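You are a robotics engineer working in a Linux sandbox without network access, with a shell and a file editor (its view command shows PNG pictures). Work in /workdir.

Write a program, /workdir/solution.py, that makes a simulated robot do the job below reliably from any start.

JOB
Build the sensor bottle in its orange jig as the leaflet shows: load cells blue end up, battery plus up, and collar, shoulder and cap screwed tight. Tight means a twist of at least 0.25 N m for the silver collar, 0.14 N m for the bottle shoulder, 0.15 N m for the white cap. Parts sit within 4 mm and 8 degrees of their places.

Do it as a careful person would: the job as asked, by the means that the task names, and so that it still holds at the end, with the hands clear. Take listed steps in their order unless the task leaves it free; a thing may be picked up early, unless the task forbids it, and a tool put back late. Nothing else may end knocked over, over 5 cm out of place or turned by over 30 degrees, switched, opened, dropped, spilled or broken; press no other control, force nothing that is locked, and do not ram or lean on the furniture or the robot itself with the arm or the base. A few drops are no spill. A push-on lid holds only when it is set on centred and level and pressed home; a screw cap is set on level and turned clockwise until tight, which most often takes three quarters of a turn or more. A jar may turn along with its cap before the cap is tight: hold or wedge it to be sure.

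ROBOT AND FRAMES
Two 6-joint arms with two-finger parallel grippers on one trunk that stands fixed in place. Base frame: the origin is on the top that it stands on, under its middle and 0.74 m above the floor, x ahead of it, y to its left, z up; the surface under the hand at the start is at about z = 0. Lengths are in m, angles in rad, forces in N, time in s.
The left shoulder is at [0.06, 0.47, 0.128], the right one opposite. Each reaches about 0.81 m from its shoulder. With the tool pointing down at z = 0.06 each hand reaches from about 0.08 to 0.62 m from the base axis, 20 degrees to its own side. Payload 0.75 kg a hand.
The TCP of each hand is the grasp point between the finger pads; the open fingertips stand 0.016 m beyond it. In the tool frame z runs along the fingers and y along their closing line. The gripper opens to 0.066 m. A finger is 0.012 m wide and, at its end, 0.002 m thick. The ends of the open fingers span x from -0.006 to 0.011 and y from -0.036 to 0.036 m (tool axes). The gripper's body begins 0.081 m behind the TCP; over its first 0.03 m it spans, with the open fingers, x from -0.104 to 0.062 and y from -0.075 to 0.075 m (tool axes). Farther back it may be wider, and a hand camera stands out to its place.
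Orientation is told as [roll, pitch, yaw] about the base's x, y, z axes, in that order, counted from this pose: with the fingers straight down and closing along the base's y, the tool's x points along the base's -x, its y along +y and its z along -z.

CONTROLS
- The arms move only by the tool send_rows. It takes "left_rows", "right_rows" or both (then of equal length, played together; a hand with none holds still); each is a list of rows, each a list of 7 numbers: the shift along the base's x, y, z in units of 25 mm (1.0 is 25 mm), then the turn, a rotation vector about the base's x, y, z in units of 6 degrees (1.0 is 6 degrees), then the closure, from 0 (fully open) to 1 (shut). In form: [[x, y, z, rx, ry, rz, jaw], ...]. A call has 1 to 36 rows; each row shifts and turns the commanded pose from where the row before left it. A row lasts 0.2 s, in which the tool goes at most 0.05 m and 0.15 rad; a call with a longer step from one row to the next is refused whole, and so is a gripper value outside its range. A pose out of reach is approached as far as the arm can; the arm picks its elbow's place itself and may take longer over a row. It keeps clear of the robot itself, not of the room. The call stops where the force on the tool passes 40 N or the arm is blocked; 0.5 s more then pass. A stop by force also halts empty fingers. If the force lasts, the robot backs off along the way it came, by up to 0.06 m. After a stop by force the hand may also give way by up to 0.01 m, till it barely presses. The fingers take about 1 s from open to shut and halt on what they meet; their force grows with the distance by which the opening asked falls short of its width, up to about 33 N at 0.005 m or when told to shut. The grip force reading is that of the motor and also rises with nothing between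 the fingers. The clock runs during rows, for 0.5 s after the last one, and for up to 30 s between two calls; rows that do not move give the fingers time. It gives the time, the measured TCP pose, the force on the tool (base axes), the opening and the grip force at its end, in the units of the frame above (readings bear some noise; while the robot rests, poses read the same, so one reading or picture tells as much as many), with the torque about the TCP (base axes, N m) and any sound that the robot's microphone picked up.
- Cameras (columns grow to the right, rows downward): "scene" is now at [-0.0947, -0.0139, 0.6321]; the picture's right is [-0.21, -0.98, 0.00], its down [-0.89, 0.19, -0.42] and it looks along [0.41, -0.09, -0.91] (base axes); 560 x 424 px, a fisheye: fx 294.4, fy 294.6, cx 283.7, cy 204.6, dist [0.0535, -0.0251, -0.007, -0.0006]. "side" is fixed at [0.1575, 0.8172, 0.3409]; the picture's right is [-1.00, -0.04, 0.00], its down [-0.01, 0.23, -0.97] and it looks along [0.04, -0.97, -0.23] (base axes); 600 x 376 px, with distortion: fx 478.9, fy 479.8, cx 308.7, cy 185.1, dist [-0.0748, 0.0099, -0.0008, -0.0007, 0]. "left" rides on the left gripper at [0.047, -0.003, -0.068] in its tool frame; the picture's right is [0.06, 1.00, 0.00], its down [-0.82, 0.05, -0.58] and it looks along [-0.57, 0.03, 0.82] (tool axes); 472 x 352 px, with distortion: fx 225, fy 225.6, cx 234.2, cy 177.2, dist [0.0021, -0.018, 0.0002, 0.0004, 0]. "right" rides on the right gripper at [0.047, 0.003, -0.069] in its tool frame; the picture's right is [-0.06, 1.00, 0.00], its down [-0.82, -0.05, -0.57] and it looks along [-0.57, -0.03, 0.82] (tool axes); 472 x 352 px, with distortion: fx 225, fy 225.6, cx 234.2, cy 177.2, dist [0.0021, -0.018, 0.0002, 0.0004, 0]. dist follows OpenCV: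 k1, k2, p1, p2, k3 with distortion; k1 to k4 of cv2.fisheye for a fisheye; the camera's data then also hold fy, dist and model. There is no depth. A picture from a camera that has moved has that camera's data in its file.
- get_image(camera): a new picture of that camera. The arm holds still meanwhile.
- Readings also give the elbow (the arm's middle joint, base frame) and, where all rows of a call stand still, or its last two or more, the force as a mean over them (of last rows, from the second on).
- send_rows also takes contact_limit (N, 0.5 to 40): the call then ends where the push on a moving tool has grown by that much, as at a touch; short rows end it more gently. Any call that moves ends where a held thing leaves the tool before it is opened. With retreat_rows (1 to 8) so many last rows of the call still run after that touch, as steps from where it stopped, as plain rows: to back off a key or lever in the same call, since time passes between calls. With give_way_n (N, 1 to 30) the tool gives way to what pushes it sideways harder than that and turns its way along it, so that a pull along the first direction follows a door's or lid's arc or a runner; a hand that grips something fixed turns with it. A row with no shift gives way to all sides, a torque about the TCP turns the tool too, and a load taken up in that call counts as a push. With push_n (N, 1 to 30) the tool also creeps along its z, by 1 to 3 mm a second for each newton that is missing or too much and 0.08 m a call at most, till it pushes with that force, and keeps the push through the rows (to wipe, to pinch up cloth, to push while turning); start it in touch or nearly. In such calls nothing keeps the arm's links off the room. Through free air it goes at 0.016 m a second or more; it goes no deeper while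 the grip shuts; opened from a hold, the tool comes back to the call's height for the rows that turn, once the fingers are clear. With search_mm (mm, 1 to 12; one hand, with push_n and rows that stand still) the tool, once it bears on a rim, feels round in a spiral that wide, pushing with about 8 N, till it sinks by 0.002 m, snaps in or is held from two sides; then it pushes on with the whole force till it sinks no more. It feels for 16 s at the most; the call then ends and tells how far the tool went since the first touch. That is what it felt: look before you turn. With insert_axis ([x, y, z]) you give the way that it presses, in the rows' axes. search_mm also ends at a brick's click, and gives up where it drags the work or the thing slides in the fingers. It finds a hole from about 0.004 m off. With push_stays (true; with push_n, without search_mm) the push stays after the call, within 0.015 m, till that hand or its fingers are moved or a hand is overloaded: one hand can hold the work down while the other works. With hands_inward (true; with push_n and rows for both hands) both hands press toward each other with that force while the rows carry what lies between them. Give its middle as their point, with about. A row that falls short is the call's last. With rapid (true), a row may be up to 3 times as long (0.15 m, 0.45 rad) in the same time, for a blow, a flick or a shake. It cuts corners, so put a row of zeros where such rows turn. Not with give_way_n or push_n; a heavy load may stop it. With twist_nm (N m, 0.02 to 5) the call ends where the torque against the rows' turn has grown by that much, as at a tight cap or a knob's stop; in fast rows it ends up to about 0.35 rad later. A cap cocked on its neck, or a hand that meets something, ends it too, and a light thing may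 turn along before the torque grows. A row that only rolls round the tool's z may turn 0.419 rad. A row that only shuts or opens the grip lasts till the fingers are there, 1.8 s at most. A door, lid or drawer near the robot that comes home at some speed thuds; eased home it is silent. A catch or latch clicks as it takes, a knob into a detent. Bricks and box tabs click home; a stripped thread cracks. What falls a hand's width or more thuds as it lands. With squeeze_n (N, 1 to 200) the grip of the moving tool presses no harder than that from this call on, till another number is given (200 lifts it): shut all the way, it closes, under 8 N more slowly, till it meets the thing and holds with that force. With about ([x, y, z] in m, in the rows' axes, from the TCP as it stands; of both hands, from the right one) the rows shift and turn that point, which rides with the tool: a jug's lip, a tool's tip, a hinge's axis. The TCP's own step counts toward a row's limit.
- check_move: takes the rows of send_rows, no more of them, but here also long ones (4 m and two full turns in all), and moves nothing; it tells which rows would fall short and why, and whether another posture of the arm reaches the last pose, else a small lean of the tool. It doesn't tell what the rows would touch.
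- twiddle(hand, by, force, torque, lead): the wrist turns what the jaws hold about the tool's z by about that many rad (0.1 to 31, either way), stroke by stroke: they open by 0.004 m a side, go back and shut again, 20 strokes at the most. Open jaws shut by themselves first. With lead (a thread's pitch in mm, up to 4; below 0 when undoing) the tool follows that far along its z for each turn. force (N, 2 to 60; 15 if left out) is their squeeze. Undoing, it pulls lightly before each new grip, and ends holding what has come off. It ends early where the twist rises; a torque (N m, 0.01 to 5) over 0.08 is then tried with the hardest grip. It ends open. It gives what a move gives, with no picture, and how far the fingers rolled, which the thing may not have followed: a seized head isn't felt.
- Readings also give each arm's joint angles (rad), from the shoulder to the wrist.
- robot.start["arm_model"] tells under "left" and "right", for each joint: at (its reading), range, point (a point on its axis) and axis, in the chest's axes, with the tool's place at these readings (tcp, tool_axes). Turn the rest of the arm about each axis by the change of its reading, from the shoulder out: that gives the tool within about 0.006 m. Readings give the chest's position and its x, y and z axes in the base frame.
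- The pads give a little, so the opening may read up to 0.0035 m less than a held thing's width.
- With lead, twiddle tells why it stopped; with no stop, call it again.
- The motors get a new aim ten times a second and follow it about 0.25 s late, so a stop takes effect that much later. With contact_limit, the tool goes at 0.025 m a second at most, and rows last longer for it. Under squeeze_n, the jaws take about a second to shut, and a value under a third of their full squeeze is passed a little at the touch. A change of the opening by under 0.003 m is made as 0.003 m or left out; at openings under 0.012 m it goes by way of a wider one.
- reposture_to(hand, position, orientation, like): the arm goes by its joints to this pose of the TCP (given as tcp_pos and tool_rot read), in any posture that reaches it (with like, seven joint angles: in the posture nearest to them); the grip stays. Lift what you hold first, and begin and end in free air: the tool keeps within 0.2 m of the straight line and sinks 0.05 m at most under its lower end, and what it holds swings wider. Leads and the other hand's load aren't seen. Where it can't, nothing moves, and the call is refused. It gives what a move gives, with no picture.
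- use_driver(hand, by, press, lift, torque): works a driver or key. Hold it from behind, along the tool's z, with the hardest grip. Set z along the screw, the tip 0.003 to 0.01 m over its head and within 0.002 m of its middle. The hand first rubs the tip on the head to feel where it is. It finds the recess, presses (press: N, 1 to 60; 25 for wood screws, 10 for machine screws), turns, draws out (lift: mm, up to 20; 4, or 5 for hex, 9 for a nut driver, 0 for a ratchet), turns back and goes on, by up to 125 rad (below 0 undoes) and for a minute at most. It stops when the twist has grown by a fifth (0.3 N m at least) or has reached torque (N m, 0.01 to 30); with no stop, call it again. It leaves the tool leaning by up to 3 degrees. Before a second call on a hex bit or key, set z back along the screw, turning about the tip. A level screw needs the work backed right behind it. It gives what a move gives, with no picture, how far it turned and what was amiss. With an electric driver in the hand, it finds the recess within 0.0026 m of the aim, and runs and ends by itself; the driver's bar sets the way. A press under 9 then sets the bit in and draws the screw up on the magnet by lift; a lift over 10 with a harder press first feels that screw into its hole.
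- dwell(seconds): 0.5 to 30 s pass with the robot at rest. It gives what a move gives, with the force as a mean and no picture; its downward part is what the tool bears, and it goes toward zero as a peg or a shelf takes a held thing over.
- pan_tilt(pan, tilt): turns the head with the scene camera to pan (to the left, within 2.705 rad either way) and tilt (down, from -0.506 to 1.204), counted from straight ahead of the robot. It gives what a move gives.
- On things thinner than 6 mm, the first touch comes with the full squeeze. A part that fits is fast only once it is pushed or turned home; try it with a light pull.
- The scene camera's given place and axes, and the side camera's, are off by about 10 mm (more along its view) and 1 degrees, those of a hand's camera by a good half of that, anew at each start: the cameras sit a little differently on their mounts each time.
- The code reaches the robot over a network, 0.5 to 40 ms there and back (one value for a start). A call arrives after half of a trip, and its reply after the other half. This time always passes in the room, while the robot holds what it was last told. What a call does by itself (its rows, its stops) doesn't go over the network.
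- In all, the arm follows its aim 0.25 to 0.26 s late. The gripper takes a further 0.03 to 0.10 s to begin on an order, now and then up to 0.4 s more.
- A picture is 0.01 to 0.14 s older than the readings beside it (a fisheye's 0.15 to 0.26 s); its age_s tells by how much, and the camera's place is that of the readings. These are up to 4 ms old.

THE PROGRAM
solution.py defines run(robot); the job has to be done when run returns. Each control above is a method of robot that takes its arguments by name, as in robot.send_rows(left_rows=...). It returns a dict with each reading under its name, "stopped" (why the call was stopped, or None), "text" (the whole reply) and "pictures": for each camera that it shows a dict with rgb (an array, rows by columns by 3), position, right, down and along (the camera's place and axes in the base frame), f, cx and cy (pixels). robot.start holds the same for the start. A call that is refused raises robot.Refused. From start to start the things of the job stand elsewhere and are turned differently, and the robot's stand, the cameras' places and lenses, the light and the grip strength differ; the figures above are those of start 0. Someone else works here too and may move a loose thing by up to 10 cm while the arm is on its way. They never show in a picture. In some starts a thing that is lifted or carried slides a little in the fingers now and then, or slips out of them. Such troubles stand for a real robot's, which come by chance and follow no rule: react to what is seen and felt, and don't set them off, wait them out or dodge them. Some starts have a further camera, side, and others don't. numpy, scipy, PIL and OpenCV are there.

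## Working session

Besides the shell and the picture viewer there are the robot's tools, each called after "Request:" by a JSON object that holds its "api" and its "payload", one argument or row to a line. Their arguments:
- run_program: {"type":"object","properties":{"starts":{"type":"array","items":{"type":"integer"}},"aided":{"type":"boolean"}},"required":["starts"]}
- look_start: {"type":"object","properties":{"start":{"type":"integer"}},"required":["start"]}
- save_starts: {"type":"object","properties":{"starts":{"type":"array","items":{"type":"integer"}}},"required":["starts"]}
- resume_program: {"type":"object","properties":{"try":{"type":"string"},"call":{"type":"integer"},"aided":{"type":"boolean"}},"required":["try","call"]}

Start 0 reads:
clock: 0.0
left_tcp_pos: [0.3577, 0.2162, 0.2357]
left_tool_rot: [0.014, 0.014, -0.003]
left_force: [-0.7, 0.6, 0.1]
left_wrist_torque: [0.03, 0.05, 0.02]
left_gripper_width: 0.066
left_finger_force: 0.1
left_joint angles: [0.707, 0.12, 0.0, 1.395, -0.002, 1.646, 0.703]
left_elbow: [0.132, 0.408, 0.4187]
right_tcp_pos: [0.3486, -0.0508, 0.2335]
right_tool_rot: [-0.019, 0.014, 0.005]
right_force: [1.3, 1.9, 1.1]
right_wrist_torque: [-0.05, 0.03, 0.01]
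right_gripper_width: 0.066
right_finger_force: 0.0
right_joint angles: [0.967, 0.674, 0.0, 0.527, 0.002, 1.963, 0.96]
right_elbow: [0.193, -0.2779, 0.325]
chest position: [-0.0, -0.0001, 0.1279]
chest axes: [[1.0, -0.0004, 0.0], [0.0004, 1.0, 0.0], [0.0, 0.0, 1.0]]
head pan, tilt: [-0.211, 1.138]
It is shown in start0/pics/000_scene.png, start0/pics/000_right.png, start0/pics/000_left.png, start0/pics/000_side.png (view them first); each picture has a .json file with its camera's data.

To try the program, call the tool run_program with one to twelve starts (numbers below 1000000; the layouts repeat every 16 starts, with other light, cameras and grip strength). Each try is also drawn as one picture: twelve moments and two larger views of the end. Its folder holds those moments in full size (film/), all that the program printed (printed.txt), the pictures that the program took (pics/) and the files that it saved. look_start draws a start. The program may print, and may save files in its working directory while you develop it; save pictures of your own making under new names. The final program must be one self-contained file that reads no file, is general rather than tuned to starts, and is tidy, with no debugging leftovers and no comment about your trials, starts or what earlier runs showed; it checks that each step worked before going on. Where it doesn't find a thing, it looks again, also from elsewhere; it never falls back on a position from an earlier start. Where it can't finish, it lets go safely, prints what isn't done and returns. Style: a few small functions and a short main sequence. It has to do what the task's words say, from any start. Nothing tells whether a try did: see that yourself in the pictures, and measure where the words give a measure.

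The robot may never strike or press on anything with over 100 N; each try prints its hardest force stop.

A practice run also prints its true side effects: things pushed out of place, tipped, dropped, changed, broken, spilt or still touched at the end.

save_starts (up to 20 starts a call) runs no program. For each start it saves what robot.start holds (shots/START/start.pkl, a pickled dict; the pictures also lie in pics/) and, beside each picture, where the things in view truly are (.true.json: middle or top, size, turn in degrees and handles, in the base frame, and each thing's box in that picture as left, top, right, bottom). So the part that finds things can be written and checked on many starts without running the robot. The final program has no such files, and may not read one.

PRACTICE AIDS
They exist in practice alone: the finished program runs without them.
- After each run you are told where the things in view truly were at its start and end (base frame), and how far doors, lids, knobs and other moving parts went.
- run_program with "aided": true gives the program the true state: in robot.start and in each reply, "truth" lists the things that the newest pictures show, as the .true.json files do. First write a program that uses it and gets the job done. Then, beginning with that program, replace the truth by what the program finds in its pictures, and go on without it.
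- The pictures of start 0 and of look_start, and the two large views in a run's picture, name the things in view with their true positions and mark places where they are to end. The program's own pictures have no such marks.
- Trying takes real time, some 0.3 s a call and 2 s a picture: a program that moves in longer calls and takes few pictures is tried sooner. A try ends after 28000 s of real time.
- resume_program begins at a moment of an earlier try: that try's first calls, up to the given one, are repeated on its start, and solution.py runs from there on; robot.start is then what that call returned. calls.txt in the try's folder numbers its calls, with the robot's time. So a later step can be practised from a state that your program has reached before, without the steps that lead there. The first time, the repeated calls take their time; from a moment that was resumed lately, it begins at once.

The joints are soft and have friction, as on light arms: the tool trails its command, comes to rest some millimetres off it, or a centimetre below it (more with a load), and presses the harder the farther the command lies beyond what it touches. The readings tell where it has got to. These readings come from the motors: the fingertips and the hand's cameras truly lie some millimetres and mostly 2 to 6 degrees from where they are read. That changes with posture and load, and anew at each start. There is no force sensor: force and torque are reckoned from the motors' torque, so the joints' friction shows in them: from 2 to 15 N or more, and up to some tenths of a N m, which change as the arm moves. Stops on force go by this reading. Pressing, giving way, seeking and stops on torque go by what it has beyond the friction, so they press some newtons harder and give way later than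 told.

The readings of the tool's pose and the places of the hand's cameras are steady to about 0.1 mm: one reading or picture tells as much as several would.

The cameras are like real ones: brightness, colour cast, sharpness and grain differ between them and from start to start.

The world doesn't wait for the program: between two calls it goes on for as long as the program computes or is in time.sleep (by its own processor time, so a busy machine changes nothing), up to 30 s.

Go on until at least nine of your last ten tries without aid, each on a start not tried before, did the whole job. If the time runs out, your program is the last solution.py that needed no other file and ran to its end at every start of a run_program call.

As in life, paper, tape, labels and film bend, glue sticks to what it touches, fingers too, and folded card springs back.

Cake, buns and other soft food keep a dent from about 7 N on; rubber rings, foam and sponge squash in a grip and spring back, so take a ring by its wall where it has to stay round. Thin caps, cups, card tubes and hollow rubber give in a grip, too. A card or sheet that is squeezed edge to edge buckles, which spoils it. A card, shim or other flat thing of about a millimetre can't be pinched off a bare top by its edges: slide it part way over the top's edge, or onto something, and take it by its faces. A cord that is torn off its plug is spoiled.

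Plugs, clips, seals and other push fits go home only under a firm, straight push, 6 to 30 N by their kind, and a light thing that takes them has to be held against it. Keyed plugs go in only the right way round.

```bash
cd /workdir; ls -laR . | head -50; cat start0/pics/*.json | head -150; nproc; free -g
```

```text
.:
total 16
drwxr-xr-x  4 agent agent 4096 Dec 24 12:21 .
drwxr-xr-x 22 root  root  4096 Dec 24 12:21 ..
drwxr-xr-x  2 agent agent 4096 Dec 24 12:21 pics
drwxr-xr-x  3 agent agent 4096 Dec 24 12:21 start0

./pics:
total 8
drwxr-xr-x 2 agent agent 4096 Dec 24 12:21 .
drwxr-xr-x 4 agent agent 4096 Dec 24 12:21 ..

./start0:
total 12
drwxr-xr-x 3 agent agent 4096 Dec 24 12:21 .
drwxr-xr-x 4 agent agent 4096 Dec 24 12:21 ..
drwxr-xr-x 2 agent agent 4096 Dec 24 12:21 pics

./start0/pics:
total 1148
drwxr-xr-x 2 agent agent   4096 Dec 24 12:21 .
drwxr-xr-x 3 agent agent   4096 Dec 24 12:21 ..
-rw-r--r-- 1 agent agent    275 Jan  1  1970 000_left.json
-rw-r--r-- 1 agent agent 234748 Jan  1  1970 000_left.png
-rw-r--r-- 1 agent agent    277 Jan  1  1970 000_right.json
-rw-r--r-- 1 agent agent 202966 Jan  1  1970 000_right.png
-rw-r--r-- 1 agent agent    276 Jan  1  1970 000_scene.json
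-rw-r--r-- 1 agent agent 387295 Jan  1  1970 000_scene.png
-rw-r--r-- 1 agent agent    279 Jan  1  1970 000_side.json
-rw-r--r-- 1 agent agent 318685 Jan  1  1970 000_side.png
{"position": [0.3114, 0.2136, 0.3044], "right": [-0.0565, 0.9983, 0.0149], "down": [0.8245, 0.0382, 0.5647], "along": [0.5631, 0.0442, -0.8252], "f": 225.0, "cx": 234.2, "cy": 177.2, "fy": 225.6, "dist": [0.0021, -0.018, 0.0002, 0.0004, 0], "model": "radial", "age_s": 0.053}{"position": [0.3028, -0.0463, 0.3026], "right": [0.0528, 0.9985, -0.0181], "down": [0.8251, -0.0334, 0.564], "along": [0.5624, -0.0447, -0.8257], "f": 225.0, "cx": 234.2, "cy": 177.2, "fy": 225.6, "dist": [0.0021, -0.018, 0.0002, 0.0004, 0], "model": "radial", "age_s": 0.042}{"position": [-0.0947, -0.0139, 0.6321], "right": [-0.2097, -0.9778, 0.0], "down": [-0.8877, 0.1904, -0.4193], "along": [0.41, -0.0879, -0.9078], "f": 294.4, "cx": 283.7, "cy": 204.6, "fy": 294.6, "dist": [0.0535, -0.0251, -0.007, -0.0006], "model": "fisheye", "age_s": 0.171}{"position": [0.1575, 0.8172, 0.3409], "right": [-0.9991, -0.0419, 0.0], "down": [-0.0095, 0.2274, -0.9738], "along": [0.0408, -0.9729, -0.2276], "f": 478.9, "cx": 308.7, "cy": 185.1, "fy": 479.8, "dist": [-0.0748, 0.0099, -0.0008, -0.0007, 0], "model": "radial", "age_s": 0.032}2
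               total        used        free      shared  buff/cache   available
Mem:               3           0           3           0           0           3
Swap:              0           0           0
```

View /workdir/start0/pics/000_scene.png

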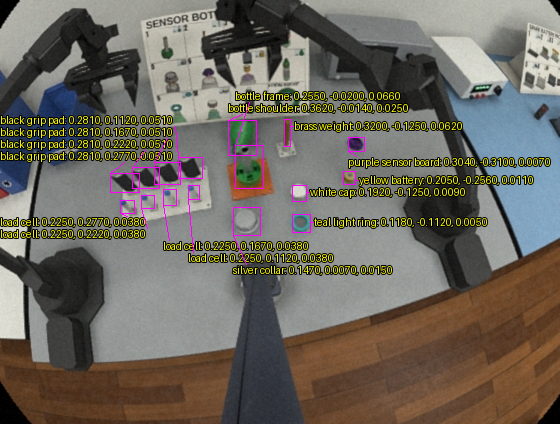

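View /workdir/start0/pics/000_right.png

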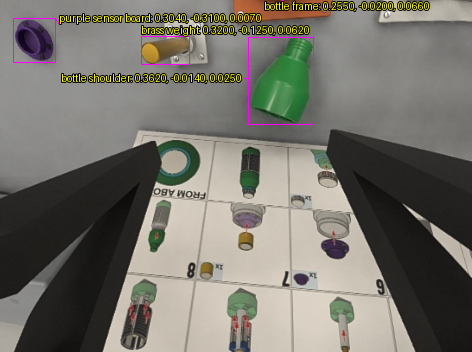

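View /workdir/start0/pics/000_left.png

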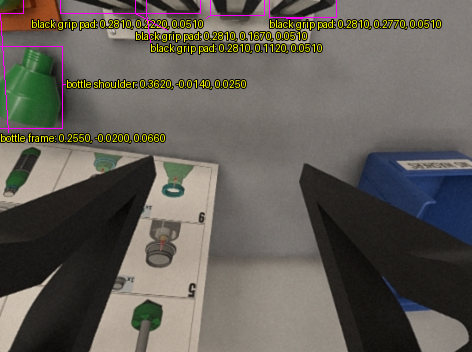

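View /workdir/start0/pics/000_side.png

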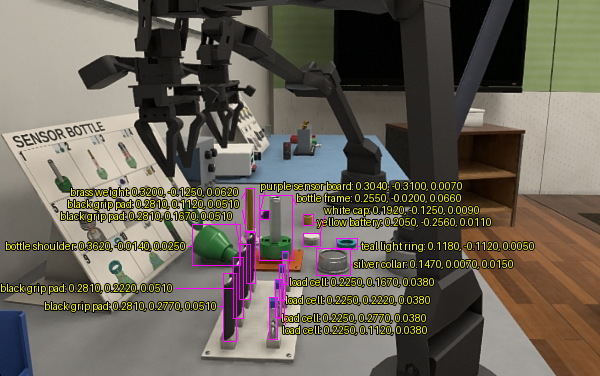

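Request:
{"api": "save_starts", "payload": {
  "starts": [0,1,2,3,4,5,6,7,8,9,10,11,12,13,14,15]
}}

```text
shots/0: start.pkl, pics/000_scene.true.json, pics/000_right.true.json, pics/000_left.true.json, pics/000_side.true.json
shots/1: start.pkl, pics/000_scene.true.json, pics/000_right.true.json, pics/000_left.true.json, pics/000_side.true.json
shots/2: start.pkl, pics/000_scene.true.json, pics/000_right.true.json, pics/000_left.true.json, pics/000_side.true.json
shots/3: start.pkl, pics/000_scene.true.json, pics/000_right.true.json, pics/000_left.true.json, pics/000_side.true.json
shots/4: start.pkl, pics/000_scene.true.json, pics/000_right.true.json, pics/000_left.true.json, pics/000_side.true.json
shots/5: start.pkl, pics/000_scene.true.json, pics/000_right.true.json, pics/000_left.true.json, pics/000_side.true.json
shots/6: start.pkl, pics/000_scene.true.json, pics/000_right.true.json, pics/000_left.true.json, pics/000_side.true.json
shots/7: start.pkl, pics/000_scene.true.json, pics/000_right.true.json, pics/000_left.true.json, pics/000_side.true.json
shots/8: start.pkl, pics/000_scene.true.json, pics/000_right.true.json, pics/000_left.true.json, pics/000_side.true.json
shots/9: start.pkl, pics/000_scene.true.json, pics/000_right.true.json, pics/000_left.true.json, pics/000_side.true.json
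shots/10: start.pkl, pics/000_scene.true.json, pics/000_right.true.json, pics/000_left.true.json, pics/000_side.true.json
shots/11: start.pkl, pics/000_scene.true.json, pics/000_right.true.json, pics/000_left.true.json, pics/000_side.true.json
shots/12: start.pkl, pics/000_scene.true.json, pics/000_right.true.json, pics/000_left.true.json, pics/000_side.true.json
shots/13: start.pkl, pics/000_scene.true.json, pics/000_right.true.json, pics/000_left.true.json, pics/000_side.true.json
shots/14: start.pkl, pics/000_scene.true.json, pics/000_right.true.json, pics/000_left.true.json, pics/000_side.true.json
shots/15: start.pkl, pics/000_scene.true.json, pics/000_right.true.json, pics/000_left.true.json, pics/000_side.true.json
```

Request:
{"api": "look_start", "payload": {
  "start": 1
}}

```text
clock: 0.0
left_tcp_pos: [0.3004, 0.1875, 0.2986]
left_tool_rot: [0.016, 0.014, -0.004]
left_force: [0.5, -0.5, 0.1]
left_wrist_torque: [-0.02, -0.02, -0.02]
left_gripper_width: 0.066
left_finger_force: 0.1
left_joint angles: [0.866, 0.086, 0.0, 1.229, 0.0, 1.848, 0.862]
left_elbow: [0.1151, 0.405, 0.4218]
right_tcp_pos: [0.2866, -0.0234, 0.2335]
right_tool_rot: [-0.021, 0.012, 0.007]
right_force: [0.0, -0.2, 0.1]
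right_wrist_torque: [0.02, 0.02, -0.01]
right_gripper_width: 0.066
right_finger_force: 0.1
right_joint angles: [1.101, 0.609, 0.0, 0.646, 0.002, 1.911, 1.093]
right_elbow: [0.16, -0.274, 0.3399]
chest position: [-0.0001, 0.0001, 0.1281]
chest axes: [[1.0, -0.0004, 0.0], [0.0004, 1.0, 0.0], [0.0, 0.0, 1.0]]
head pan, tilt: [-0.349, 1.201]
pictures: runs/002_start1/pics/000_scene.png, runs/002_start1/pics/000_right.png, runs/002_start1/pics/000_left.png, runs/002_start1/pics/000_side.png
```

```bash
cd /workdir; cat shots/0/pics/000_scene.true.json; echo; python3 -c "
import pickle
d=pickle.load(open('shots/0/start.pkl','rb'))
for k,v in d.items():
    if k!='pictures': print(k, v)
for k,v in d['pictures'].items(): print(k,{a:(b if a!='rgb' else b.shape) for a,b in v.items()})
"; ls shots/0/pics; python3 -V; pip list 2>/dev/null
```

```text
{"time_s": 0.0, "things": [{"name": "load cell", "centre": [0.225, 0.277, 0.038], "size": [0.008, 0.012, 0.064], "yaw": 0.0, "tilt": 0, "foot_top_z": [0.006, 0.07], "box": [120, 200, 134, 213]}, {"name": "black grip pad", "centre": [0.281, 0.277, 0.051], "size": [0.011, 0.04, 0.09], "yaw": 180.0, "tilt": 3, "foot_top_z": [0.006, 0.096], "box": [110, 173, 139, 192]}, {"name": "load cell", "centre": [0.225, 0.222, 0.038], "size": [0.008, 0.012, 0.064], "yaw": 0.0, "tilt": 0, "foot_top_z": [0.006, 0.07], "box": [141, 195, 154, 208]}, {"name": "black grip pad", "centre": [0.281, 0.222, 0.051], "size": [0.011, 0.04, 0.09], "yaw": 180.0, "tilt": 3, "foot_top_z": [0.006, 0.096], "box": [132, 167, 159, 188]}, {"name": "load cell", "centre": [0.225, 0.167, 0.038], "size": [0.008, 0.012, 0.064], "yaw": 0.0, "tilt": 0, "foot_top_z": [0.006, 0.07], "box": [163, 189, 176, 205]}, {"name": "black grip pad", "centre": [0.281, 0.167, 0.051], "size": [0.011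, 0.04, 0.09], "yaw": 180.0, "tilt": 3, "foot_top_z": [0.006, 0.096], "box": [154, 162, 180, 184]}, {"name": "load cell", "centre": [0.225, 0.112, 0.038], "size": [0.008, 0.012, 0.064], "yaw": 0.0, "tilt": 0, "foot_top_z": [0.006, 0.07], "box": [188, 185, 199, 199]}, {"name": "black grip pad", "centre": [0.281, 0.112, 0.051], "size": [0.011, 0.04, 0.09], "yaw": 180.0, "tilt": 3, "foot_top_z": [0.006, 0.096], "box": [178, 157, 202, 178]}, {"name": "brass weight", "centre": [0.32, -0.125, 0.062], "size": [0.014, 0.014, 0.111], "yaw": -90.0, "tilt": 0, "foot_top_z": [0.006, 0.117], "box": [284, 119, 290, 146]}, {"name": "purple sensor board", "centre": [0.304, -0.31, 0.007], "size": [0.044, 0.044, 0.013], "yaw": -175.0, "tilt": 0, "foot_top_z": [0.0, 0.013], "box": [348, 137, 364, 151]}, {"name": "yellow battery", "centre": [0.205, -0.256, 0.011], "size": [0.024, 0.024, 0.021], "yaw": 74.0, "tilt": 0, "foot_top_z": [0.0, 0.021], "box": [343, 171, 355, 184]}, {"name": "teal light ring", "centre": [0.118, -0.112, 0.005], "size": [0.042, 0.042, 0.009], "yaw": 55.0, "tilt": 0, "foot_top_z": [0.0, 0.009], "box": [292, 214, 310, 232]}, {"name": "silver collar", "centre": [0.147, 0.007, 0.015], "size": [0.062, 0.06, 0.029], "yaw": 7.0, "tilt": 0, "foot_top_z": [0.0, 0.029], "box": [233, 207, 260, 235]}, {"name": "bottle shoulder", "centre": [0.362, -0.014, 0.025], "size": [0.062, 0.062, 0.079], "yaw": 66.0, "tilt": 109, "foot_top_z": [-0.018, 0.069], "box": [228, 120, 256, 155]}, {"name": "white cap", "centre": [0.192, -0.125, 0.009], "size": [0.034, 0.033, 0.017], "yaw": -129.0, "tilt": 0, "foot_top_z": [0.0, 0.017], "box": [292, 185, 306, 201]}, {"name": "bottle frame", "centre": [0.255, -0.02, 0.066], "size": [0.062, 0.062, 0.12], "yaw": -90.0, "tilt": 0, "foot_top_z": [0.006,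 0.126], "box": [235, 145, 263, 188]}]}
stopped None
text clock: 0.0
left_tcp_pos: [0.3577, 0.2162, 0.2357]
left_tool_rot: [0.014, 0.014, -0.003]
left_force: [-0.7, 0.6, 0.1]
left_wrist_torque: [0.03, 0.05, 0.02]
left_gripper_width: 0.066
left_finger_force: 0.1
left_joint angles: [0.707, 0.12, 0.0, 1.395, -0.002, 1.646, 0.703]
left_elbow: [0.132, 0.408, 0.4187]
right_tcp_pos: [0.3486, -0.0508, 0.2335]
right_tool_rot: [-0.019, 0.014, 0.005]
right_force: [1.3, 1.9, 1.1]
right_wrist_torque: [-0.05, 0.03, 0.01]
right_gripper_width: 0.066
right_finger_force: 0.0
right_joint angles: [0.967, 0.674, 0.0, 0.527, 0.002, 1.963, 0.96]
right_elbow: [0.193, -0.2779, 0.325]
chest position: [-0.0, -0.0001, 0.1279]
chest axes: [[1.0, -0.0004, 0.0], [0.0004, 1.0, 0.0], [0.0, 0.0, 1.0]]
head pan, tilt: [-0.211, 1.138]
clock 0.0
left_tcp_pos [0.3577, 0.2162, 0.2357]
left_tool_rot [0.014, 0.014, -0.003]
left_force [-0.7, 0.6, 0.1]
left_wrist_torque [0.03, 0.05, 0.02]
left_gripper_width 0.066
left_finger_force 0.1
left_joint angles [0.707, 0.12, 0.0, 1.395, -0.002, 1.646, 0.703]
left_elbow [0.132, 0.408, 0.4187]
right_tcp_pos [0.3486, -0.0508, 0.2335]
right_tool_rot [-0.019, 0.014, 0.005]
right_force [1.3, 1.9, 1.1]
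right_wrist_torque [-0.05, 0.03, 0.01]
right_gripper_width 0.066
right_finger_force 0.0
right_joint angles [0.967, 0.674, 0.0, 0.527, 0.002, 1.963, 0.96]
right_elbow [0.193, -0.2779, 0.325]
chest position [-0.0, -0.0001, 0.1279]
chest axes [[1.0, -0.0004, 0.0], [0.0004, 1.0, 0.0], [0.0, 0.0, 1.0]]
head pan, tilt [-0.211, 1.138]
arm_model {'left': {'at': [0.70668, 0.12008, 0.0, 1.39504, -0.00105, 1.64585, 0.7025], 'range': [[-3.05433, 3.05433], [-1.81514, 1.22173], [0.0, 0.0], [0.03491, 3.10669], [-3.05433, 3.05433], [-1.8326, 2.19911], [-3.05433, 3.05433]], 'point': [[0.06, 0.47, -0.048], [0.06, 0.47, 0.0], [0.06, 0.47, 0.0], [0.1323, 0.4083, 0.2907], [0.2841, 0.2786, 0.3019], [0.3601, 0.2138, 0.3075], [0.3586, 0.2152, 0.2027]], 'axis': [[0.0, 0.0, -1.0], [0.6493, 0.7605, 0.0], [0.0, 0.0, 0.0], [0.6493, 0.7605, 0.0], [-0.7594, 0.6483, -0.0557], [0.6492, 0.7606, 0.0011], [0.014, -0.0133, 0.9998]], 'slides': [False, False, False, False, False, False, False], 'tcp': [0.3574, 0.2165, 0.1078], 'tool_axes': [[-0.9999, 0.0032, 0.0132], [0.0034, 0.9999, 0.0133], [-0.0132, 0.0133, -0.9998]]}, 'right': {'at': [0.96744, 0.6744, 0.0, 0.52779, 0.00157, 1.96315, 0.9608], 'range': [[-3.05433, 3.05433], [-1.81514, 1.22173], [0.0, 0.0], [0.03491, 3.10669], [-3.05433, 3.05433], [-1.8326, 2.19911], [-3.05433, 3.05433]], 'point': [[0.06, -0.47, -0.048], [0.06, -0.47, 0.0], [0.06, -0.47, 0.0], [0.1927, -0.2774, 0.1972], [0.2986, -0.1238, 0.2692], [0.3515, -0.047, 0.3053], [0.3499, -0.049, 0.2006]], 'axis': [[0.0, 0.0, 1.0], [-0.8234, 0.5674, 0.0], [0.0, 0.0, 0.0], [-0.8234, 0.5674, 0.0], [0.5293, 0.7681, 0.3603], [-0.8238, 0.5669, 0.0015], [-0.0147, -0.0187, -0.9997]], 'slides': [False, False, False, False, False, False, False], 'tcp': [0.3486, -0.0507, 0.1056], 'tool_axes': [[-0.9999, -0.0064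, 0.0141], [-0.0066, 0.9998, -0.0186], [-0.0139, -0.0187, -0.9997]]}}
scene {'position': array([-0.0947, -0.0139,  0.6321]), 'right': array([-0.2097, -0.9778,  0.    ]), 'down': array([-0.8877,  0.1904, -0.4193]), 'along': array([ 0.41  , -0.0879, -0.9078]), 'f': 294.4, 'cx': 283.7, 'cy': 204.6, 'fy': 294.6, 'dist': array([ 0.0535, -0.0251, -0.007 , -0.0006]), 'model': 'fisheye', 'age_s': 0.171, 'rgb': (424, 560, 3)}
right {'position': array([ 0.3028, -0.0463,  0.3026]), 'right': array([ 0.0528,  0.9985, -0.0181]), 'down': array([ 0.8251, -0.0334,  0.564 ]), 'along': array([ 0.5624, -0.0447, -0.8257]), 'f': 225.0, 'cx': 234.2, 'cy': 177.2, 'fy': 225.6, 'dist': array([ 0.0021, -0.018 ,  0.0002,  0.0004,  0.    ]), 'model': 'radial', 'age_s': 0.042, 'rgb': (352, 472, 3)}
left {'position': array([0.3114, 0.2136, 0.3044]), 'right': array([-0.0565,  0.9983,  0.0149]), 'down': array([0.8245, 0.0382, 0.5647]), 'along': array([ 0.5631,  0.0442, -0.8252]), 'f': 225.0, 'cx': 234.2, 'cy': 177.2, 'fy': 225.6, 'dist': array([ 0.0021, -0.018 ,  0.0002,  0.0004,  0.    ]), 'model': 'radial', 'age_s': 0.053, 'rgb': (352, 472, 3)}
side {'position': array([0.1575, 0.8172, 0.3409]), 'right': array([-0.9991, -0.0419,  0.    ]), 'down': array([-0.0095,  0.2274, -0.9738]), 'along': array([ 0.0408, -0.9729, -0.2276]), 'f': 478.9, 'cx': 308.7, 'cy': 185.1, 'fy': 479.8, 'dist': array([-0.0748,  0.0099, -0.0008, -0.0007,  0.    ]), 'model': 'radial', 'age_s': 0.032, 'rgb': (376, 600, 3)}
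000_left.json
000_left.png
000_left.true.json
000_right.json
000_right.png
000_right.true.json
000_scene.json
000_scene.png
000_scene.true.json
000_side.json
000_side.png
000_side.true.json
Python 3.13.15
```

View /workdir/runs/002_start1/pics/000_scene.png

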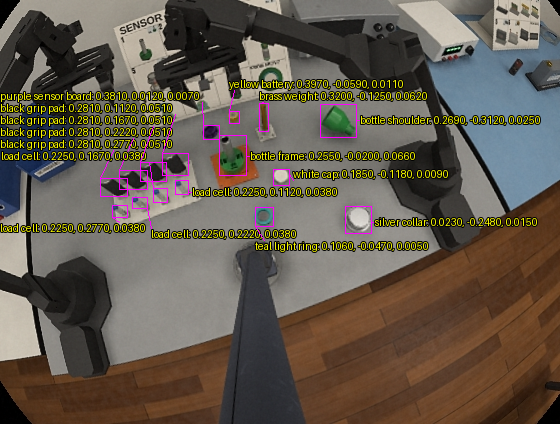

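```bash
cd /workdir; cat > /tmp/tab.py <<'E'
import json,glob,pickle
for s in range(16):
    T={}
    for f in sorted(glob.glob(f'shots/{s}/pics/*.true.json')):
        for t in json.load(open(f))['things']:
            T[(t['name'],tuple(t['centre']))]=t
    d=pickle.load(open(f'shots/{s}/start.pkl','rb'))
    print('== start',s,list(d['pictures']),d['left_tcp_pos'],d['right_tcp_pos'],d['head pan, tilt'], d['pictures']['scene']['position'],d['chest position'])
    cells=[t for t in T.values() if t['name']=='load cell']
    pads=[t for t in T.values() if t['name']=='black grip pad']
    print('  cells',[(t['centre'][:2],t['yaw'],t['tilt']) for t in cells])
    print('  pads',[(t['centre'][:2],t['yaw'],t['tilt']) for t in pads])
    for k in sorted(T):
        t=T[k]
        if t['name'] in('load cell','black grip pad'): continue
        print('  ',t['name'],t['centre'],t['yaw'],t['tilt'])
E
python3 /tmp/tab.py; python3 -c "import numpy,scipy,cv2,PIL;print(numpy.__version__,scipy.__version__,cv2.__version__)"; python3 -c "import matplotlib"; python3 -c "import mujoco"; which gcc
```

```text
== start 0 ['scene', 'right', 'left', 'side'] [0.3577, 0.2162, 0.2357] [0.3486, -0.0508, 0.2335] [-0.211, 1.138] [-0.0947 -0.0139  0.6321] [-0.0, -0.0001, 0.1279]
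  cells [([0.225, 0.277], 0.0, 0), ([0.225, 0.222], 0.0, 0), ([0.225, 0.167], 0.0, 0), ([0.225, 0.112], 0.0, 0)]
  pads [([0.281, 0.277], 180.0, 3), ([0.281, 0.222], 180.0, 3), ([0.281, 0.167], 180.0, 3), ([0.281, 0.112], 180.0, 3)]
   bottle frame [0.255, -0.02, 0.066] -90.0 0
   bottle shoulder [0.362, -0.014, 0.025] 66.0 109
   brass weight [0.32, -0.125, 0.062] -90.0 0
   purple sensor board [0.304, -0.31, 0.007] -175.0 0
   silver collar [0.147, 0.007, 0.015] 7.0 0
   teal light ring [0.118, -0.112, 0.005] 55.0 0
   white cap [0.192, -0.125, 0.009] -129.0 0
   yellow battery [0.205, -0.256, 0.011] 74.0 0
== start 1 ['scene', 'right', 'left', 'side'] [0.3004, 0.1875, 0.2986] [0.2866, -0.0234, 0.2335] [-0.349, 1.201] [-0.1023 -0.0209  0.6281] [-0.0001, 0.0001, 0.1281]
  cells [([0.225, 0.277], 0.0, 0), ([0.225, 0.222], 0.0, 0), ([0.225, 0.167], 0.0, 0), ([0.225, 0.112], 0.0, 0)]
  pads [([0.281, 0.277], 180.0, 3), ([0.281, 0.222], 180.0, 3), ([0.281, 0.167], 180.0, 3), ([0.281, 0.112], 180.0, 3)]
   bottle frame [0.255, -0.02, 0.066] -90.0 0
   bottle shoulder [0.269, -0.312, 0.025] -138.0 109
   brass weight [0.32, -0.125, 0.062] -90.0 0
   purple sensor board [0.381, 0.012, 0.007] 135.0 0
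   silver collar [0.023, -0.248, 0.015] 31.0 0
   teal light ring [0.106, -0.047, 0.005] -2.0 0
   white cap [0.185, -0.118, 0.009] 29.0 0
   yellow battery [0.397, -0.059, 0.011] -1.0 0
== start 2 ['scene', 'right', 'left', 'side'] [0.3027, 0.3875, 0.2806] [0.3947, -0.4699, 0.2024] [-0.147, 1.201] [-0.0992 -0.009   0.6281] [-0.0002, 0.0001, 0.1279]
  cells [([0.225, 0.378], 0.0, 0), ([0.225, 0.323], 0.0, 0), ([0.225, 0.268], 0.0, 0), ([0.225, 0.213], 0.0, 0)]
  pads [([0.281, 0.378], 180.0, 3), ([0.281, 0.322], 180.0, 3), ([0.281, 0.268], 180.0, 3), ([0.281, 0.212], 180.0, 3)]
   bottle shoulder [0.159, -0.324, 0.025] -63.0 109
   brass weight [0.32, -0.025, 0.062] -90.0 0
2.3.5 1.16.1 4.12.0Traceback (most recent call last):
  File "/tmp/tab.py", line 16, in <module>
    print('  ',t['name'],t['centre'],t['yaw'],t['tilt'])
                                     ~^^^^^^^
KeyError: 'yaw'
Traceback (most recent call last):
  File "<string>", line 1, in <module>
    import matplotlib
ModuleNotFoundError: No module named 'matplotlib'
which: no gcc in (/usr/local/sbin:/usr/local/bin:/usr/sbin:/usr/bin:/sbin:/bin)
```

```bash
cd /workdir; sed -i "s/t\['yaw'\],t\['tilt'\])$/t.get('yaw'),t.get('tilt'),{k:v for k,v in t.items() if k not in ('name','centre','yaw','tilt','size','foot_top_z','box')} or '')/" /tmp/tab.py; python3 /tmp/tab.py | sed -n '22,400p'
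```

```text
   yellow battery [0.397, -0.059, 0.011] -1.0 0 
== start 2 ['scene', 'right', 'left', 'side'] [0.3027, 0.3875, 0.2806] [0.3947, -0.4699, 0.2024] [-0.147, 1.201] [-0.0992 -0.009   0.6281] [-0.0002, 0.0001, 0.1279]
  cells [([0.225, 0.378], 0.0, 0), ([0.225, 0.323], 0.0, 0), ([0.225, 0.268], 0.0, 0), ([0.225, 0.213], 0.0, 0)]
  pads [([0.281, 0.378], 180.0, 3), ([0.281, 0.322], 180.0, 3), ([0.281, 0.268], 180.0, 3), ([0.281, 0.212], 180.0, 3)]
   bottle shoulder [0.159, -0.324, 0.025] -63.0 109 
   brass weight [0.32, -0.025, 0.062] -90.0 0 
   oscilloscope time knob [0.504, -0.486, 0.115] None None {'handles': [[0.502, -0.486, 0.115]], 'moves': 'turns', 'axis': [0.99, -0.14, 0.0], 'pivot': [0.512, -0.487, 0.115], 'now': 0.0, 'shut_open': [0.0, 270.0]}
   purple sensor board [0.089, -0.09, 0.007] -52.0 0 
   silver collar [0.129, 0.051, 0.015] -132.0 0 
   teal light ring [0.237, -0.089, 0.005] 83.0 0 
   white cap [0.452, -0.103, 0.009] 63.0 0 
   yellow battery [0.294, -0.14, 0.011] -60.0 0 
== start 3 ['scene', 'right', 'left', 'side'] [0.3333, 0.1174, 0.2631] [0.2745, -0.0869, 0.2868] [-0.501, 1.091] [-0.098  -0.0339  0.6353] [-0.0002, -0.0002, 0.1278]
  cells [([0.275, 0.177], 0.0, 0), ([0.275, 0.122], 0.0, 0), ([0.275, 0.067], 0.0, 0), ([0.275, 0.012], 0.0, 0)]
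  pads [([0.331, 0.177], 180.0, 3), ([0.331, 0.122], 180.0, 3), ([0.331, 0.067], 180.0, 3), ([0.331, 0.012], 180.0, 3)]
   bottle frame [0.305, -0.12, 0.066] -90.0 0 
   bottle shoulder [0.263, -0.436, 0.025] -138.0 109 
   brass weight [0.37, -0.225, 0.062] -90.0 0 
   purple sensor board [0.154, -0.132, 0.007] -48.0 0 
   silver collar [0.425, -0.053, 0.015] -146.0 0 
   teal light ring [0.254, -0.551, 0.005] -116.0 0 
   white cap [0.272, -0.231, 0.009] 132.0 0 
   yellow battery [0.431, -0.204, 0.011] -153.0 0 
== start 4 ['scene', 'right', 'left', 'side'] [0.3239, 0.1404, 0.2355] [0.3215, -0.1433, 0.235] [-0.218, 1.196] [-0.0996 -0.0133  0.6284] [-0.0, -0.0001, 0.1279]
  cells [([0.275, 0.227], 0.0, 0), ([0.275, 0.172], 0.0, 0), ([0.275, 0.117], 0.0, 0), ([0.275, 0.062], 0.0, 0)]
  pads [([0.331, 0.227], 180.0, 3), ([0.331, 0.172], 180.0, 3), ([0.331, 0.117], 180.0, 3), ([0.331, 0.062], 180.0, 3)]
   bottle frame [0.305, -0.07, 0.066] -90.0 0 
   bottle shoulder [0.255, -0.333, 0.025] -92.0 109 
   brass weight [0.37, -0.175, 0.062] -90.0 0 
   purple sensor board [0.109, -0.338, 0.007] 53.0 0 
   silver collar [0.191, -0.06, 0.015] 159.0 0 
   teal light ring [0.426, -0.006, 0.005] 146.0 0 
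   white cap [0.162, -0.141, 0.009] -161.0 0 
   yellow battery [0.117, -0.083, 0.011] -64.0 0 
== start 5 ['scene', 'right', 'left', 'side'] [0.419, 0.3357, 0.236] [0.2858, -0.0252, 0.2335] [-0.389, 0.918] [-0.0826 -0.0317  0.6486] [-0.0, 0.0002, 0.1279]
  cells [([0.225, 0.227], 0.0, 0), ([0.225, 0.172], 0.0, 0), ([0.225, 0.117], 0.0, 0), ([0.225, 0.062], 0.0, 0)]
  pads [([0.281, 0.227], 180.0, 3), ([0.281, 0.172], 180.0, 3), ([0.281, 0.117], 180.0, 3), ([0.281, 0.062], 180.0, 3)]
   bottle frame [0.255, -0.07, 0.066] -90.0 0 
   bottle shoulder [0.233, -0.234, 0.025] -112.0 109 
   brass weight [0.32, -0.175, 0.062] -90.0 0 
   purple sensor board [0.137, -0.079, 0.007] -81.0 0 
   silver collar [0.381, 0.089, 0.015] -173.0 0 
   teal light ring [0.181, -0.358, 0.005] -13.0 0 
   white cap [0.148, -0.213, 0.009] 43.0 0 
   yellow battery [0.273, -0.333, 0.011] -31.0 0 
== start 6 ['scene', 'right', 'left', 'side'] [0.2837, 0.0551, 0.2773] [0.3554, -0.219, 0.2357] [-0.073, 1.084] [-0.0889 -0.0052  0.6359] [-0.0001, -0.0001, 0.128]
  cells [([0.225, 0.227], 0.0, 0), ([0.225, 0.172], 0.0, 0), ([0.225, 0.117], 0.0, 0), ([0.225, 0.062], 0.0, 0)]
  pads [([0.281, 0.227], 180.0, 3), ([0.281, 0.172], 180.0, 3), ([0.281, 0.117], 180.0, 3), ([0.281, 0.062], 180.0, 3)]
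   bottle frame [0.255, -0.07, 0.066] -90.0 0 
   bottle shoulder [0.332, 0.025, 0.025] 109.0 109 
   brass weight [0.32, -0.175, 0.062] -90.0 0 
   purple sensor board [0.345, -0.49, 0.007] 62.0 0 
   silver collar [0.18, -0.173, 0.015] -57.0 0 
   teal light ring [0.455, -0.25, 0.005] 172.0 0 
   white cap [0.154, -0.094, 0.009] -97.0 0 
   yellow battery [0.296, -0.358, 0.011] -135.0 0 
== start 7 ['scene', 'right', 'left', 'side'] [0.354, 0.2224, 0.236] [0.3338, -0.1123, 0.2636] [-0.323, 0.995] [-0.0858 -0.0248  0.6425] [-0.0001, 0.0, 0.1279]
  cells [([0.225, 0.278], 0.0, 0), ([0.225, 0.223], 0.0, 0), ([0.225, 0.168], 0.0, 0), ([0.225, 0.113], 0.0, 0)]
  pads [([0.281, 0.277], 180.0, 3), ([0.281, 0.222], 180.0, 3), ([0.281, 0.168], 180.0, 3), ([0.281, 0.112], 180.0, 3)]
   bottle frame [0.255, -0.02, 0.066] -90.0 0 
   bottle shoulder [0.418, 0.066, 0.025] 44.0 109 
   brass weight [0.32, -0.125, 0.062] -90.0 0 
   purple sensor board [0.219, -0.235, 0.007] 66.0 0 
   silver collar [0.136, -0.19, 0.015] -176.0 0 
   teal light ring [0.144, -0.025, 0.005] -167.0 0 
   white cap [0.431, -0.277, 0.009] -141.0 0 
   yellow battery [0.422, -0.138, 0.011] 110.0 0 
== start 8 ['scene', 'right', 'left', 'side'] [0.32, 0.1503, 0.2355] [0.3304, -0.121, 0.2349] [0.051, 1.134] [-0.093   0.0034  0.6323] [-0.0001, 0.0, 0.1281]
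  cells [([0.275, 0.227], 0.0, 0), ([0.275, 0.172], 0.0, 0), ([0.275, 0.117], 0.0, 0), ([0.275, 0.062], 0.0, 0)]
  pads [([0.331, 0.227], 180.0, 3), ([0.331, 0.172], 180.0, 3), ([0.331, 0.117], 180.0, 3), ([0.331, 0.062], 180.0, 3)]
   bottle frame [0.305, -0.07, 0.066] -90.0 0 
   bottle shoulder [0.406, -0.055, 0.025] -163.0 109 
   brass weight [0.37, -0.175, 0.062] -90.0 0 
   purple sensor board [0.459, -0.254, 0.007] -36.0 0 
   silver collar [0.175, 0.032, 0.015] 97.0 0 
   teal light ring [0.458, -0.331, 0.005] 71.0 0 
   white cap [0.258, -0.284, 0.009] -164.0 0 
   yellow battery [0.153, -0.043, 0.011] 17.0 0 
== start 9 ['scene', 'right', 'left', 'side'] [0.3297, 0.1276, 0.265] [0.337, -0.1005, 0.2348] [0.475, 1.201] [-0.1054  0.0281  0.6281] [0.0001, 0.0001, 0.128]
  cells [([0.175, 0.277], 0.0, 0), ([0.175, 0.222], 0.0, 0), ([0.175, 0.167], 0.0, 0), ([0.175, 0.112], 0.0, 0)]
  pads [([0.231, 0.277], 180.0, 3), ([0.231, 0.222], 180.0, 3), ([0.231, 0.167], 180.0, 3), ([0.231, 0.112], 180.0, 3)]
   bottle leaflet [0.5, 0.059, 0.133] -93.0 0 
   bottle shoulder [0.082, -0.089, 0.025] 86.0 109 
   brass weight [0.27, -0.125, 0.062] -90.0 0 
   purple sensor board [0.195, -0.3, 0.007] 27.0 0 
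   silver collar [0.101, -0.257, 0.015] 41.0 0 
   teal light ring [0.397, -0.22, 0.005] -94.0 0 
   white cap [0.332, -0.064, 0.009] -165.0 0 
   yellow battery [0.319, -0.228, 0.011] -30.0 0 
== start 10 ['scene', 'right', 'left', 'side'] [0.2827, 0.3093, 0.3371] [0.3944, -0.47, 0.2019] [-0.033, 1.201] [-0.0987 -0.002   0.6281] [-0.0, 0.0001, 0.128]
  cells [([0.275, 0.328], 0.0, 0), ([0.275, 0.273], 0.0, 0), ([0.275, 0.218], 0.0, 0), ([0.275, 0.163], 0.0, 0)]
  pads [([0.331, 0.327], 180.0, 3), ([0.331, 0.272], 180.0, 3), ([0.331, 0.217], 180.0, 3), ([0.331, 0.162], 180.0, 3)]
   bottle shoulder [0.457, 0.066, 0.025] 10.0 109 
   brass weight [0.37, -0.075, 0.062] -90.0 0 
   oscilloscope scale knob [0.559, -0.495, 0.115] None None {'handles': [[0.558, -0.495, 0.115]], 'moves': 'turns', 'axis': [0.99, -0.14, 0.0], 'pivot': [0.568, -0.496, 0.115], 'now': 0.0, 'shut_open': [0.0, 270.0]}
   purple sensor board [0.336, -0.184, 0.007] 43.0 0 
   silver collar [0.148, -0.011, 0.015] 15.0 0 
   teal light ring [0.179, -0.153, 0.005] 25.0 0 
   white cap [0.427, -0.128, 0.009] -178.0 0 
   yellow battery [0.463, -0.046, 0.011] 69.0 0 
== start 11 ['scene', 'right', 'left', 'side'] [0.3219, 0.145, 0.2356] [0.3362, -0.1044, 0.2345] [-0.476, 1.143] [-0.1011 -0.0304  0.6317] [-0.0001, -0.0001, 0.1281]
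  cells [([0.225, 0.277], 0.0, 0), ([0.225, 0.222], 0.0, 0), ([0.225, 0.167], 0.0, 0), ([0.225, 0.112], 0.0, 0)]
  pads [([0.281, 0.277], 180.0, 3), ([0.281, 0.222], 180.0, 3), ([0.281, 0.167], 180.0, 3), ([0.281, 0.112], 180.0, 3)]
   bottle frame [0.255, -0.02, 0.066] -90.0 0 
   bottle shoulder [0.154, -0.055, 0.025] 12.0 109 
   brass weight [0.32, -0.125, 0.062] -90.0 0 
   purple sensor board [0.329, -0.352, 0.007] -30.0 0 
   silver collar [0.389, -0.056, 0.015] -80.0 0 
   teal light ring [0.308, -0.27, 0.005] 10.0 0 
   white cap [0.233, -0.416, 0.009] -82.0 0 
   yellow battery [0.419, -0.192, 0.011] -85.0 0 
== start 12 ['scene', 'right', 'left', 'side'] [0.3108, 0.4855, 0.2578] [0.3949, -0.4699, 0.2022] [0.141, 1.201] [-0.0992  0.0086  0.6281] [-0.0002, 0.0001, 0.1278]
  cells [([0.225, 0.328], 0.0, 0), ([0.225, 0.273], 0.0, 0), ([0.225, 0.218], 0.0, 0), ([0.225, 0.163], 0.0, 0)]
  pads [([0.281, 0.327], 180.0, 3), ([0.281, 0.272], 180.0, 3), ([0.281, 0.217], 180.0, 3), ([0.281, 0.162], 180.0, 3)]
   bottle shoulder [0.097, -0.017, 0.025] 130.0 109 
   brass weight [0.32, -0.075, 0.062] -90.0 0 
   oscilloscope scale knob [0.509, -0.495, 0.115] None None {'handles': [[0.508, -0.495, 0.115]], 'moves': 'turns', 'axis': [0.99, -0.14, 0.0], 'pivot': [0.518, -0.496, 0.115], 'now': 0.0, 'shut_open': [0.0, 270.0]}
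   purple sensor board [0.291, -0.162, 0.007] -94.0 0 
   silver collar [0.113, 0.148, 0.015] 52.0 0 
   teal light ring [0.24, -0.33, 0.005] 12.0 0 
   white cap [0.15, -0.156, 0.009] -171.0 0 
   yellow battery [0.202, -0.102, 0.011] -147.0 0 
== start 13 ['scene', 'right', 'left', 'side'] [0.3163, 0.1575, 0.2734] [0.2754, -0.0839, 0.2841] [0.047, 1.14] [-0.0934  0.0032  0.6319] [0.0001, 0.0001, 0.128]
  cells [([0.225, 0.278], 0.0, 0), ([0.225, 0.223], 0.0, 0), ([0.225, 0.168], 0.0, 0), ([0.225, 0.113], 0.0, 0)]
  pads [([0.281, 0.277], 180.0, 3), ([0.281, 0.222], 180.0, 3), ([0.281, 0.168], 180.0, 3), ([0.281, 0.112], 180.0, 3)]
   bottle frame [0.255, -0.02, 0.066] -90.0 0 
   bottle shoulder [0.17, -0.107, 0.025] 25.0 109 
   brass weight [0.32, -0.125, 0.062] -90.0 0 
   purple sensor board [0.438, -0.371, 0.007] -126.0 0 
   silver collar [0.377, 0.038, 0.015] -53.0 0 
   teal light ring [0.37, -0.064, 0.005] 116.0 0 
   white cap [0.257, -0.143, 0.009] -19.0 0 
   yellow battery [0.16, 0.022, 0.011] -5.0 0 
== start 14 ['scene', 'right', 'left', 'side'] [0.3911, 0.3899, 0.2915] [0.2873, -0.0055, 0.2335] [-0.623, 1.201] [-0.1102 -0.0358  0.6281] [-0.0, 0.0002, 0.128]
  cells [([0.125, 0.277], 0.0, 0), ([0.125, 0.222], 0.0, 0), ([0.125, 0.167], 0.0, 0), ([0.125, 0.112], 0.0, 0)]
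  pads [([0.181, 0.277], 180.0, 3), ([0.181, 0.222], 180.0, 3), ([0.181, 0.167], 180.0, 3), ([0.181, 0.112], 180.0, 3)]
   bottle frame [0.155, -0.02, 0.066] -90.0 0 
   bottle shoulder [-0.073, -0.176, 0.025] -41.0 109 
   brass weight [0.22, -0.125, 0.062] -90.0 0 
   purple sensor board [0.124, -0.317, 0.007] 20.0 0 
   silver collar [0.313, 0.062, 0.015] 108.0 0 
   teal light ring [0.284, -0.254, 0.005] -75.0 0 
   white cap [-0.064, -0.322, 0.009] -86.0 0 
   yellow battery [-0.003, -0.129, 0.011] 165.0 0 
== start 15 ['scene', 'right', 'left', 'side'] [0.337, 0.292, 0.2364] [0.2859, -0.0282, 0.234] [-0.272, 1.105] [-0.0931 -0.0187  0.6343] [0.0001, 0.0001, 0.128]
  cells [([0.175, 0.327], 0.0, 0), ([0.175, 0.272], 0.0, 0), ([0.175, 0.217], 0.0, 0), ([0.175, 0.162], 0.0, 0)]
  pads [([0.231, 0.327], 180.0, 3), ([0.231, 0.272], 180.0, 3), ([0.231, 0.217], 180.0, 3), ([0.231, 0.162], 180.0, 3)]
   bottle frame [0.205, 0.03, 0.066] -90.0 0 
   bottle shoulder [-0.057, -0.153, 0.025] 113.0 109 
   brass weight [0.27, -0.075, 0.062] -90.0 0 
   purple sensor board [0.056, -0.319, 0.007] 96.0 0 
   silver collar [0.122, -0.106, 0.015] -143.0 0 
   teal light ring [0.253, -0.319, 0.005] 147.0 0 
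   white cap [0.108, 0.038, 0.009] -142.0 0 
   yellow battery [0.363, -0.153, 0.011] -69.0 0 
```

```bash
mkdir -p /workdir/dev; cd /workdir; cat > dev/lib0.py <<'E'
import numpy as np, cv2, json, time
from scipy.spatial.transform import Rotation as Rot
R0=np.diag([-1.,1.,-1.])
def rpy2R(r): return Rot.from_euler('xyz',r).as_matrix()@R0
def R2rpy(R): return Rot.from_matrix(R@R0.T).as_euler('xyz')
class Bot:
    def __init__(s,robot):
        s.r=robot; s.last=robot.start; s.jaw={'left':0.,'right':0.}
    def pose(s,h):
        return np.array(s.last[h+'_tcp_pos']), rpy2R(s.last[h+'_tool_rot'])
    def rows(s,h,dp,dr,jaw=None,step=0.03,astep=0.12,still=0,**kw):
        if jaw is not None: s.jaw[h]=jaw
        dp=np.array(dp,float); dr=np.array(dr,float)
        n=max(1,int(np.ceil(max(np.linalg.norm(dp)/step,np.linalg.norm(dr)/astep))))
        row=list(dp/n/0.025)+list(np.degrees(dr)/n/6)+[s.jaw[h]]
        rows=[row]*n+[[0]*6+[s.jaw[h]]]*still
        while rows:
            s.last=s.r.send_rows(**{h+'_rows':rows[:36]},**kw); rows=rows[36:]
            if s.last['stopped']: print('STOP',s.last['stopped']); break
        return s.last
    def go(s,h,p,rpy,**kw):
        p0,Rm=s.pose(h)
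        R=rpy2R(rpy) if np.ndim(rpy)==1 else rpy
        return s.rows(h,np.array(p)-p0,Rot.from_matrix(R@Rm.T).as_rotvec(),**kw)
    def pic(s,c):
        r=s.r.get_image(camera=c); return r
E
cat dev/lib0.py > solution.py; cat >> solution.py <<'E'
import os
def run(robot):
    print(os.getcwd(), os.listdir('.'), os.path.exists('/workdir/dev/lib0.py'))
    b=Bot(robot)
    r=b.go('left',[0.25,0.40,0.30],[0,0,0]); print(r['text']); print(r.keys(), r['pictures'].keys())
    r=b.go('right',[0.25,-0.35,0.30],[0,0,0]); print(r['text'])
    r=robot.pan_tilt(pan=0.05,tilt=0.8); print(r['text'])
    r=b.pic('scene'); print(r['text']); print(r.keys())
    r=b.pic('side')
    b.go('right',[0.33,0.03,0.28],[0,-0.5,0]); b.pic('right')
    for z,x in ((0.27,0.46),(0.19,0.42),(0.11,0.39)):
        for y in (0.13,0.03,-0.07):
            r=b.go('right',[x,y,z+0.0 if z>0.15 else 0.14],[0,-0.45,0]); print(r['right_tcp_pos'],r['right_tool_rot']); b.pic('right')
E
```

```text
(no output)
```

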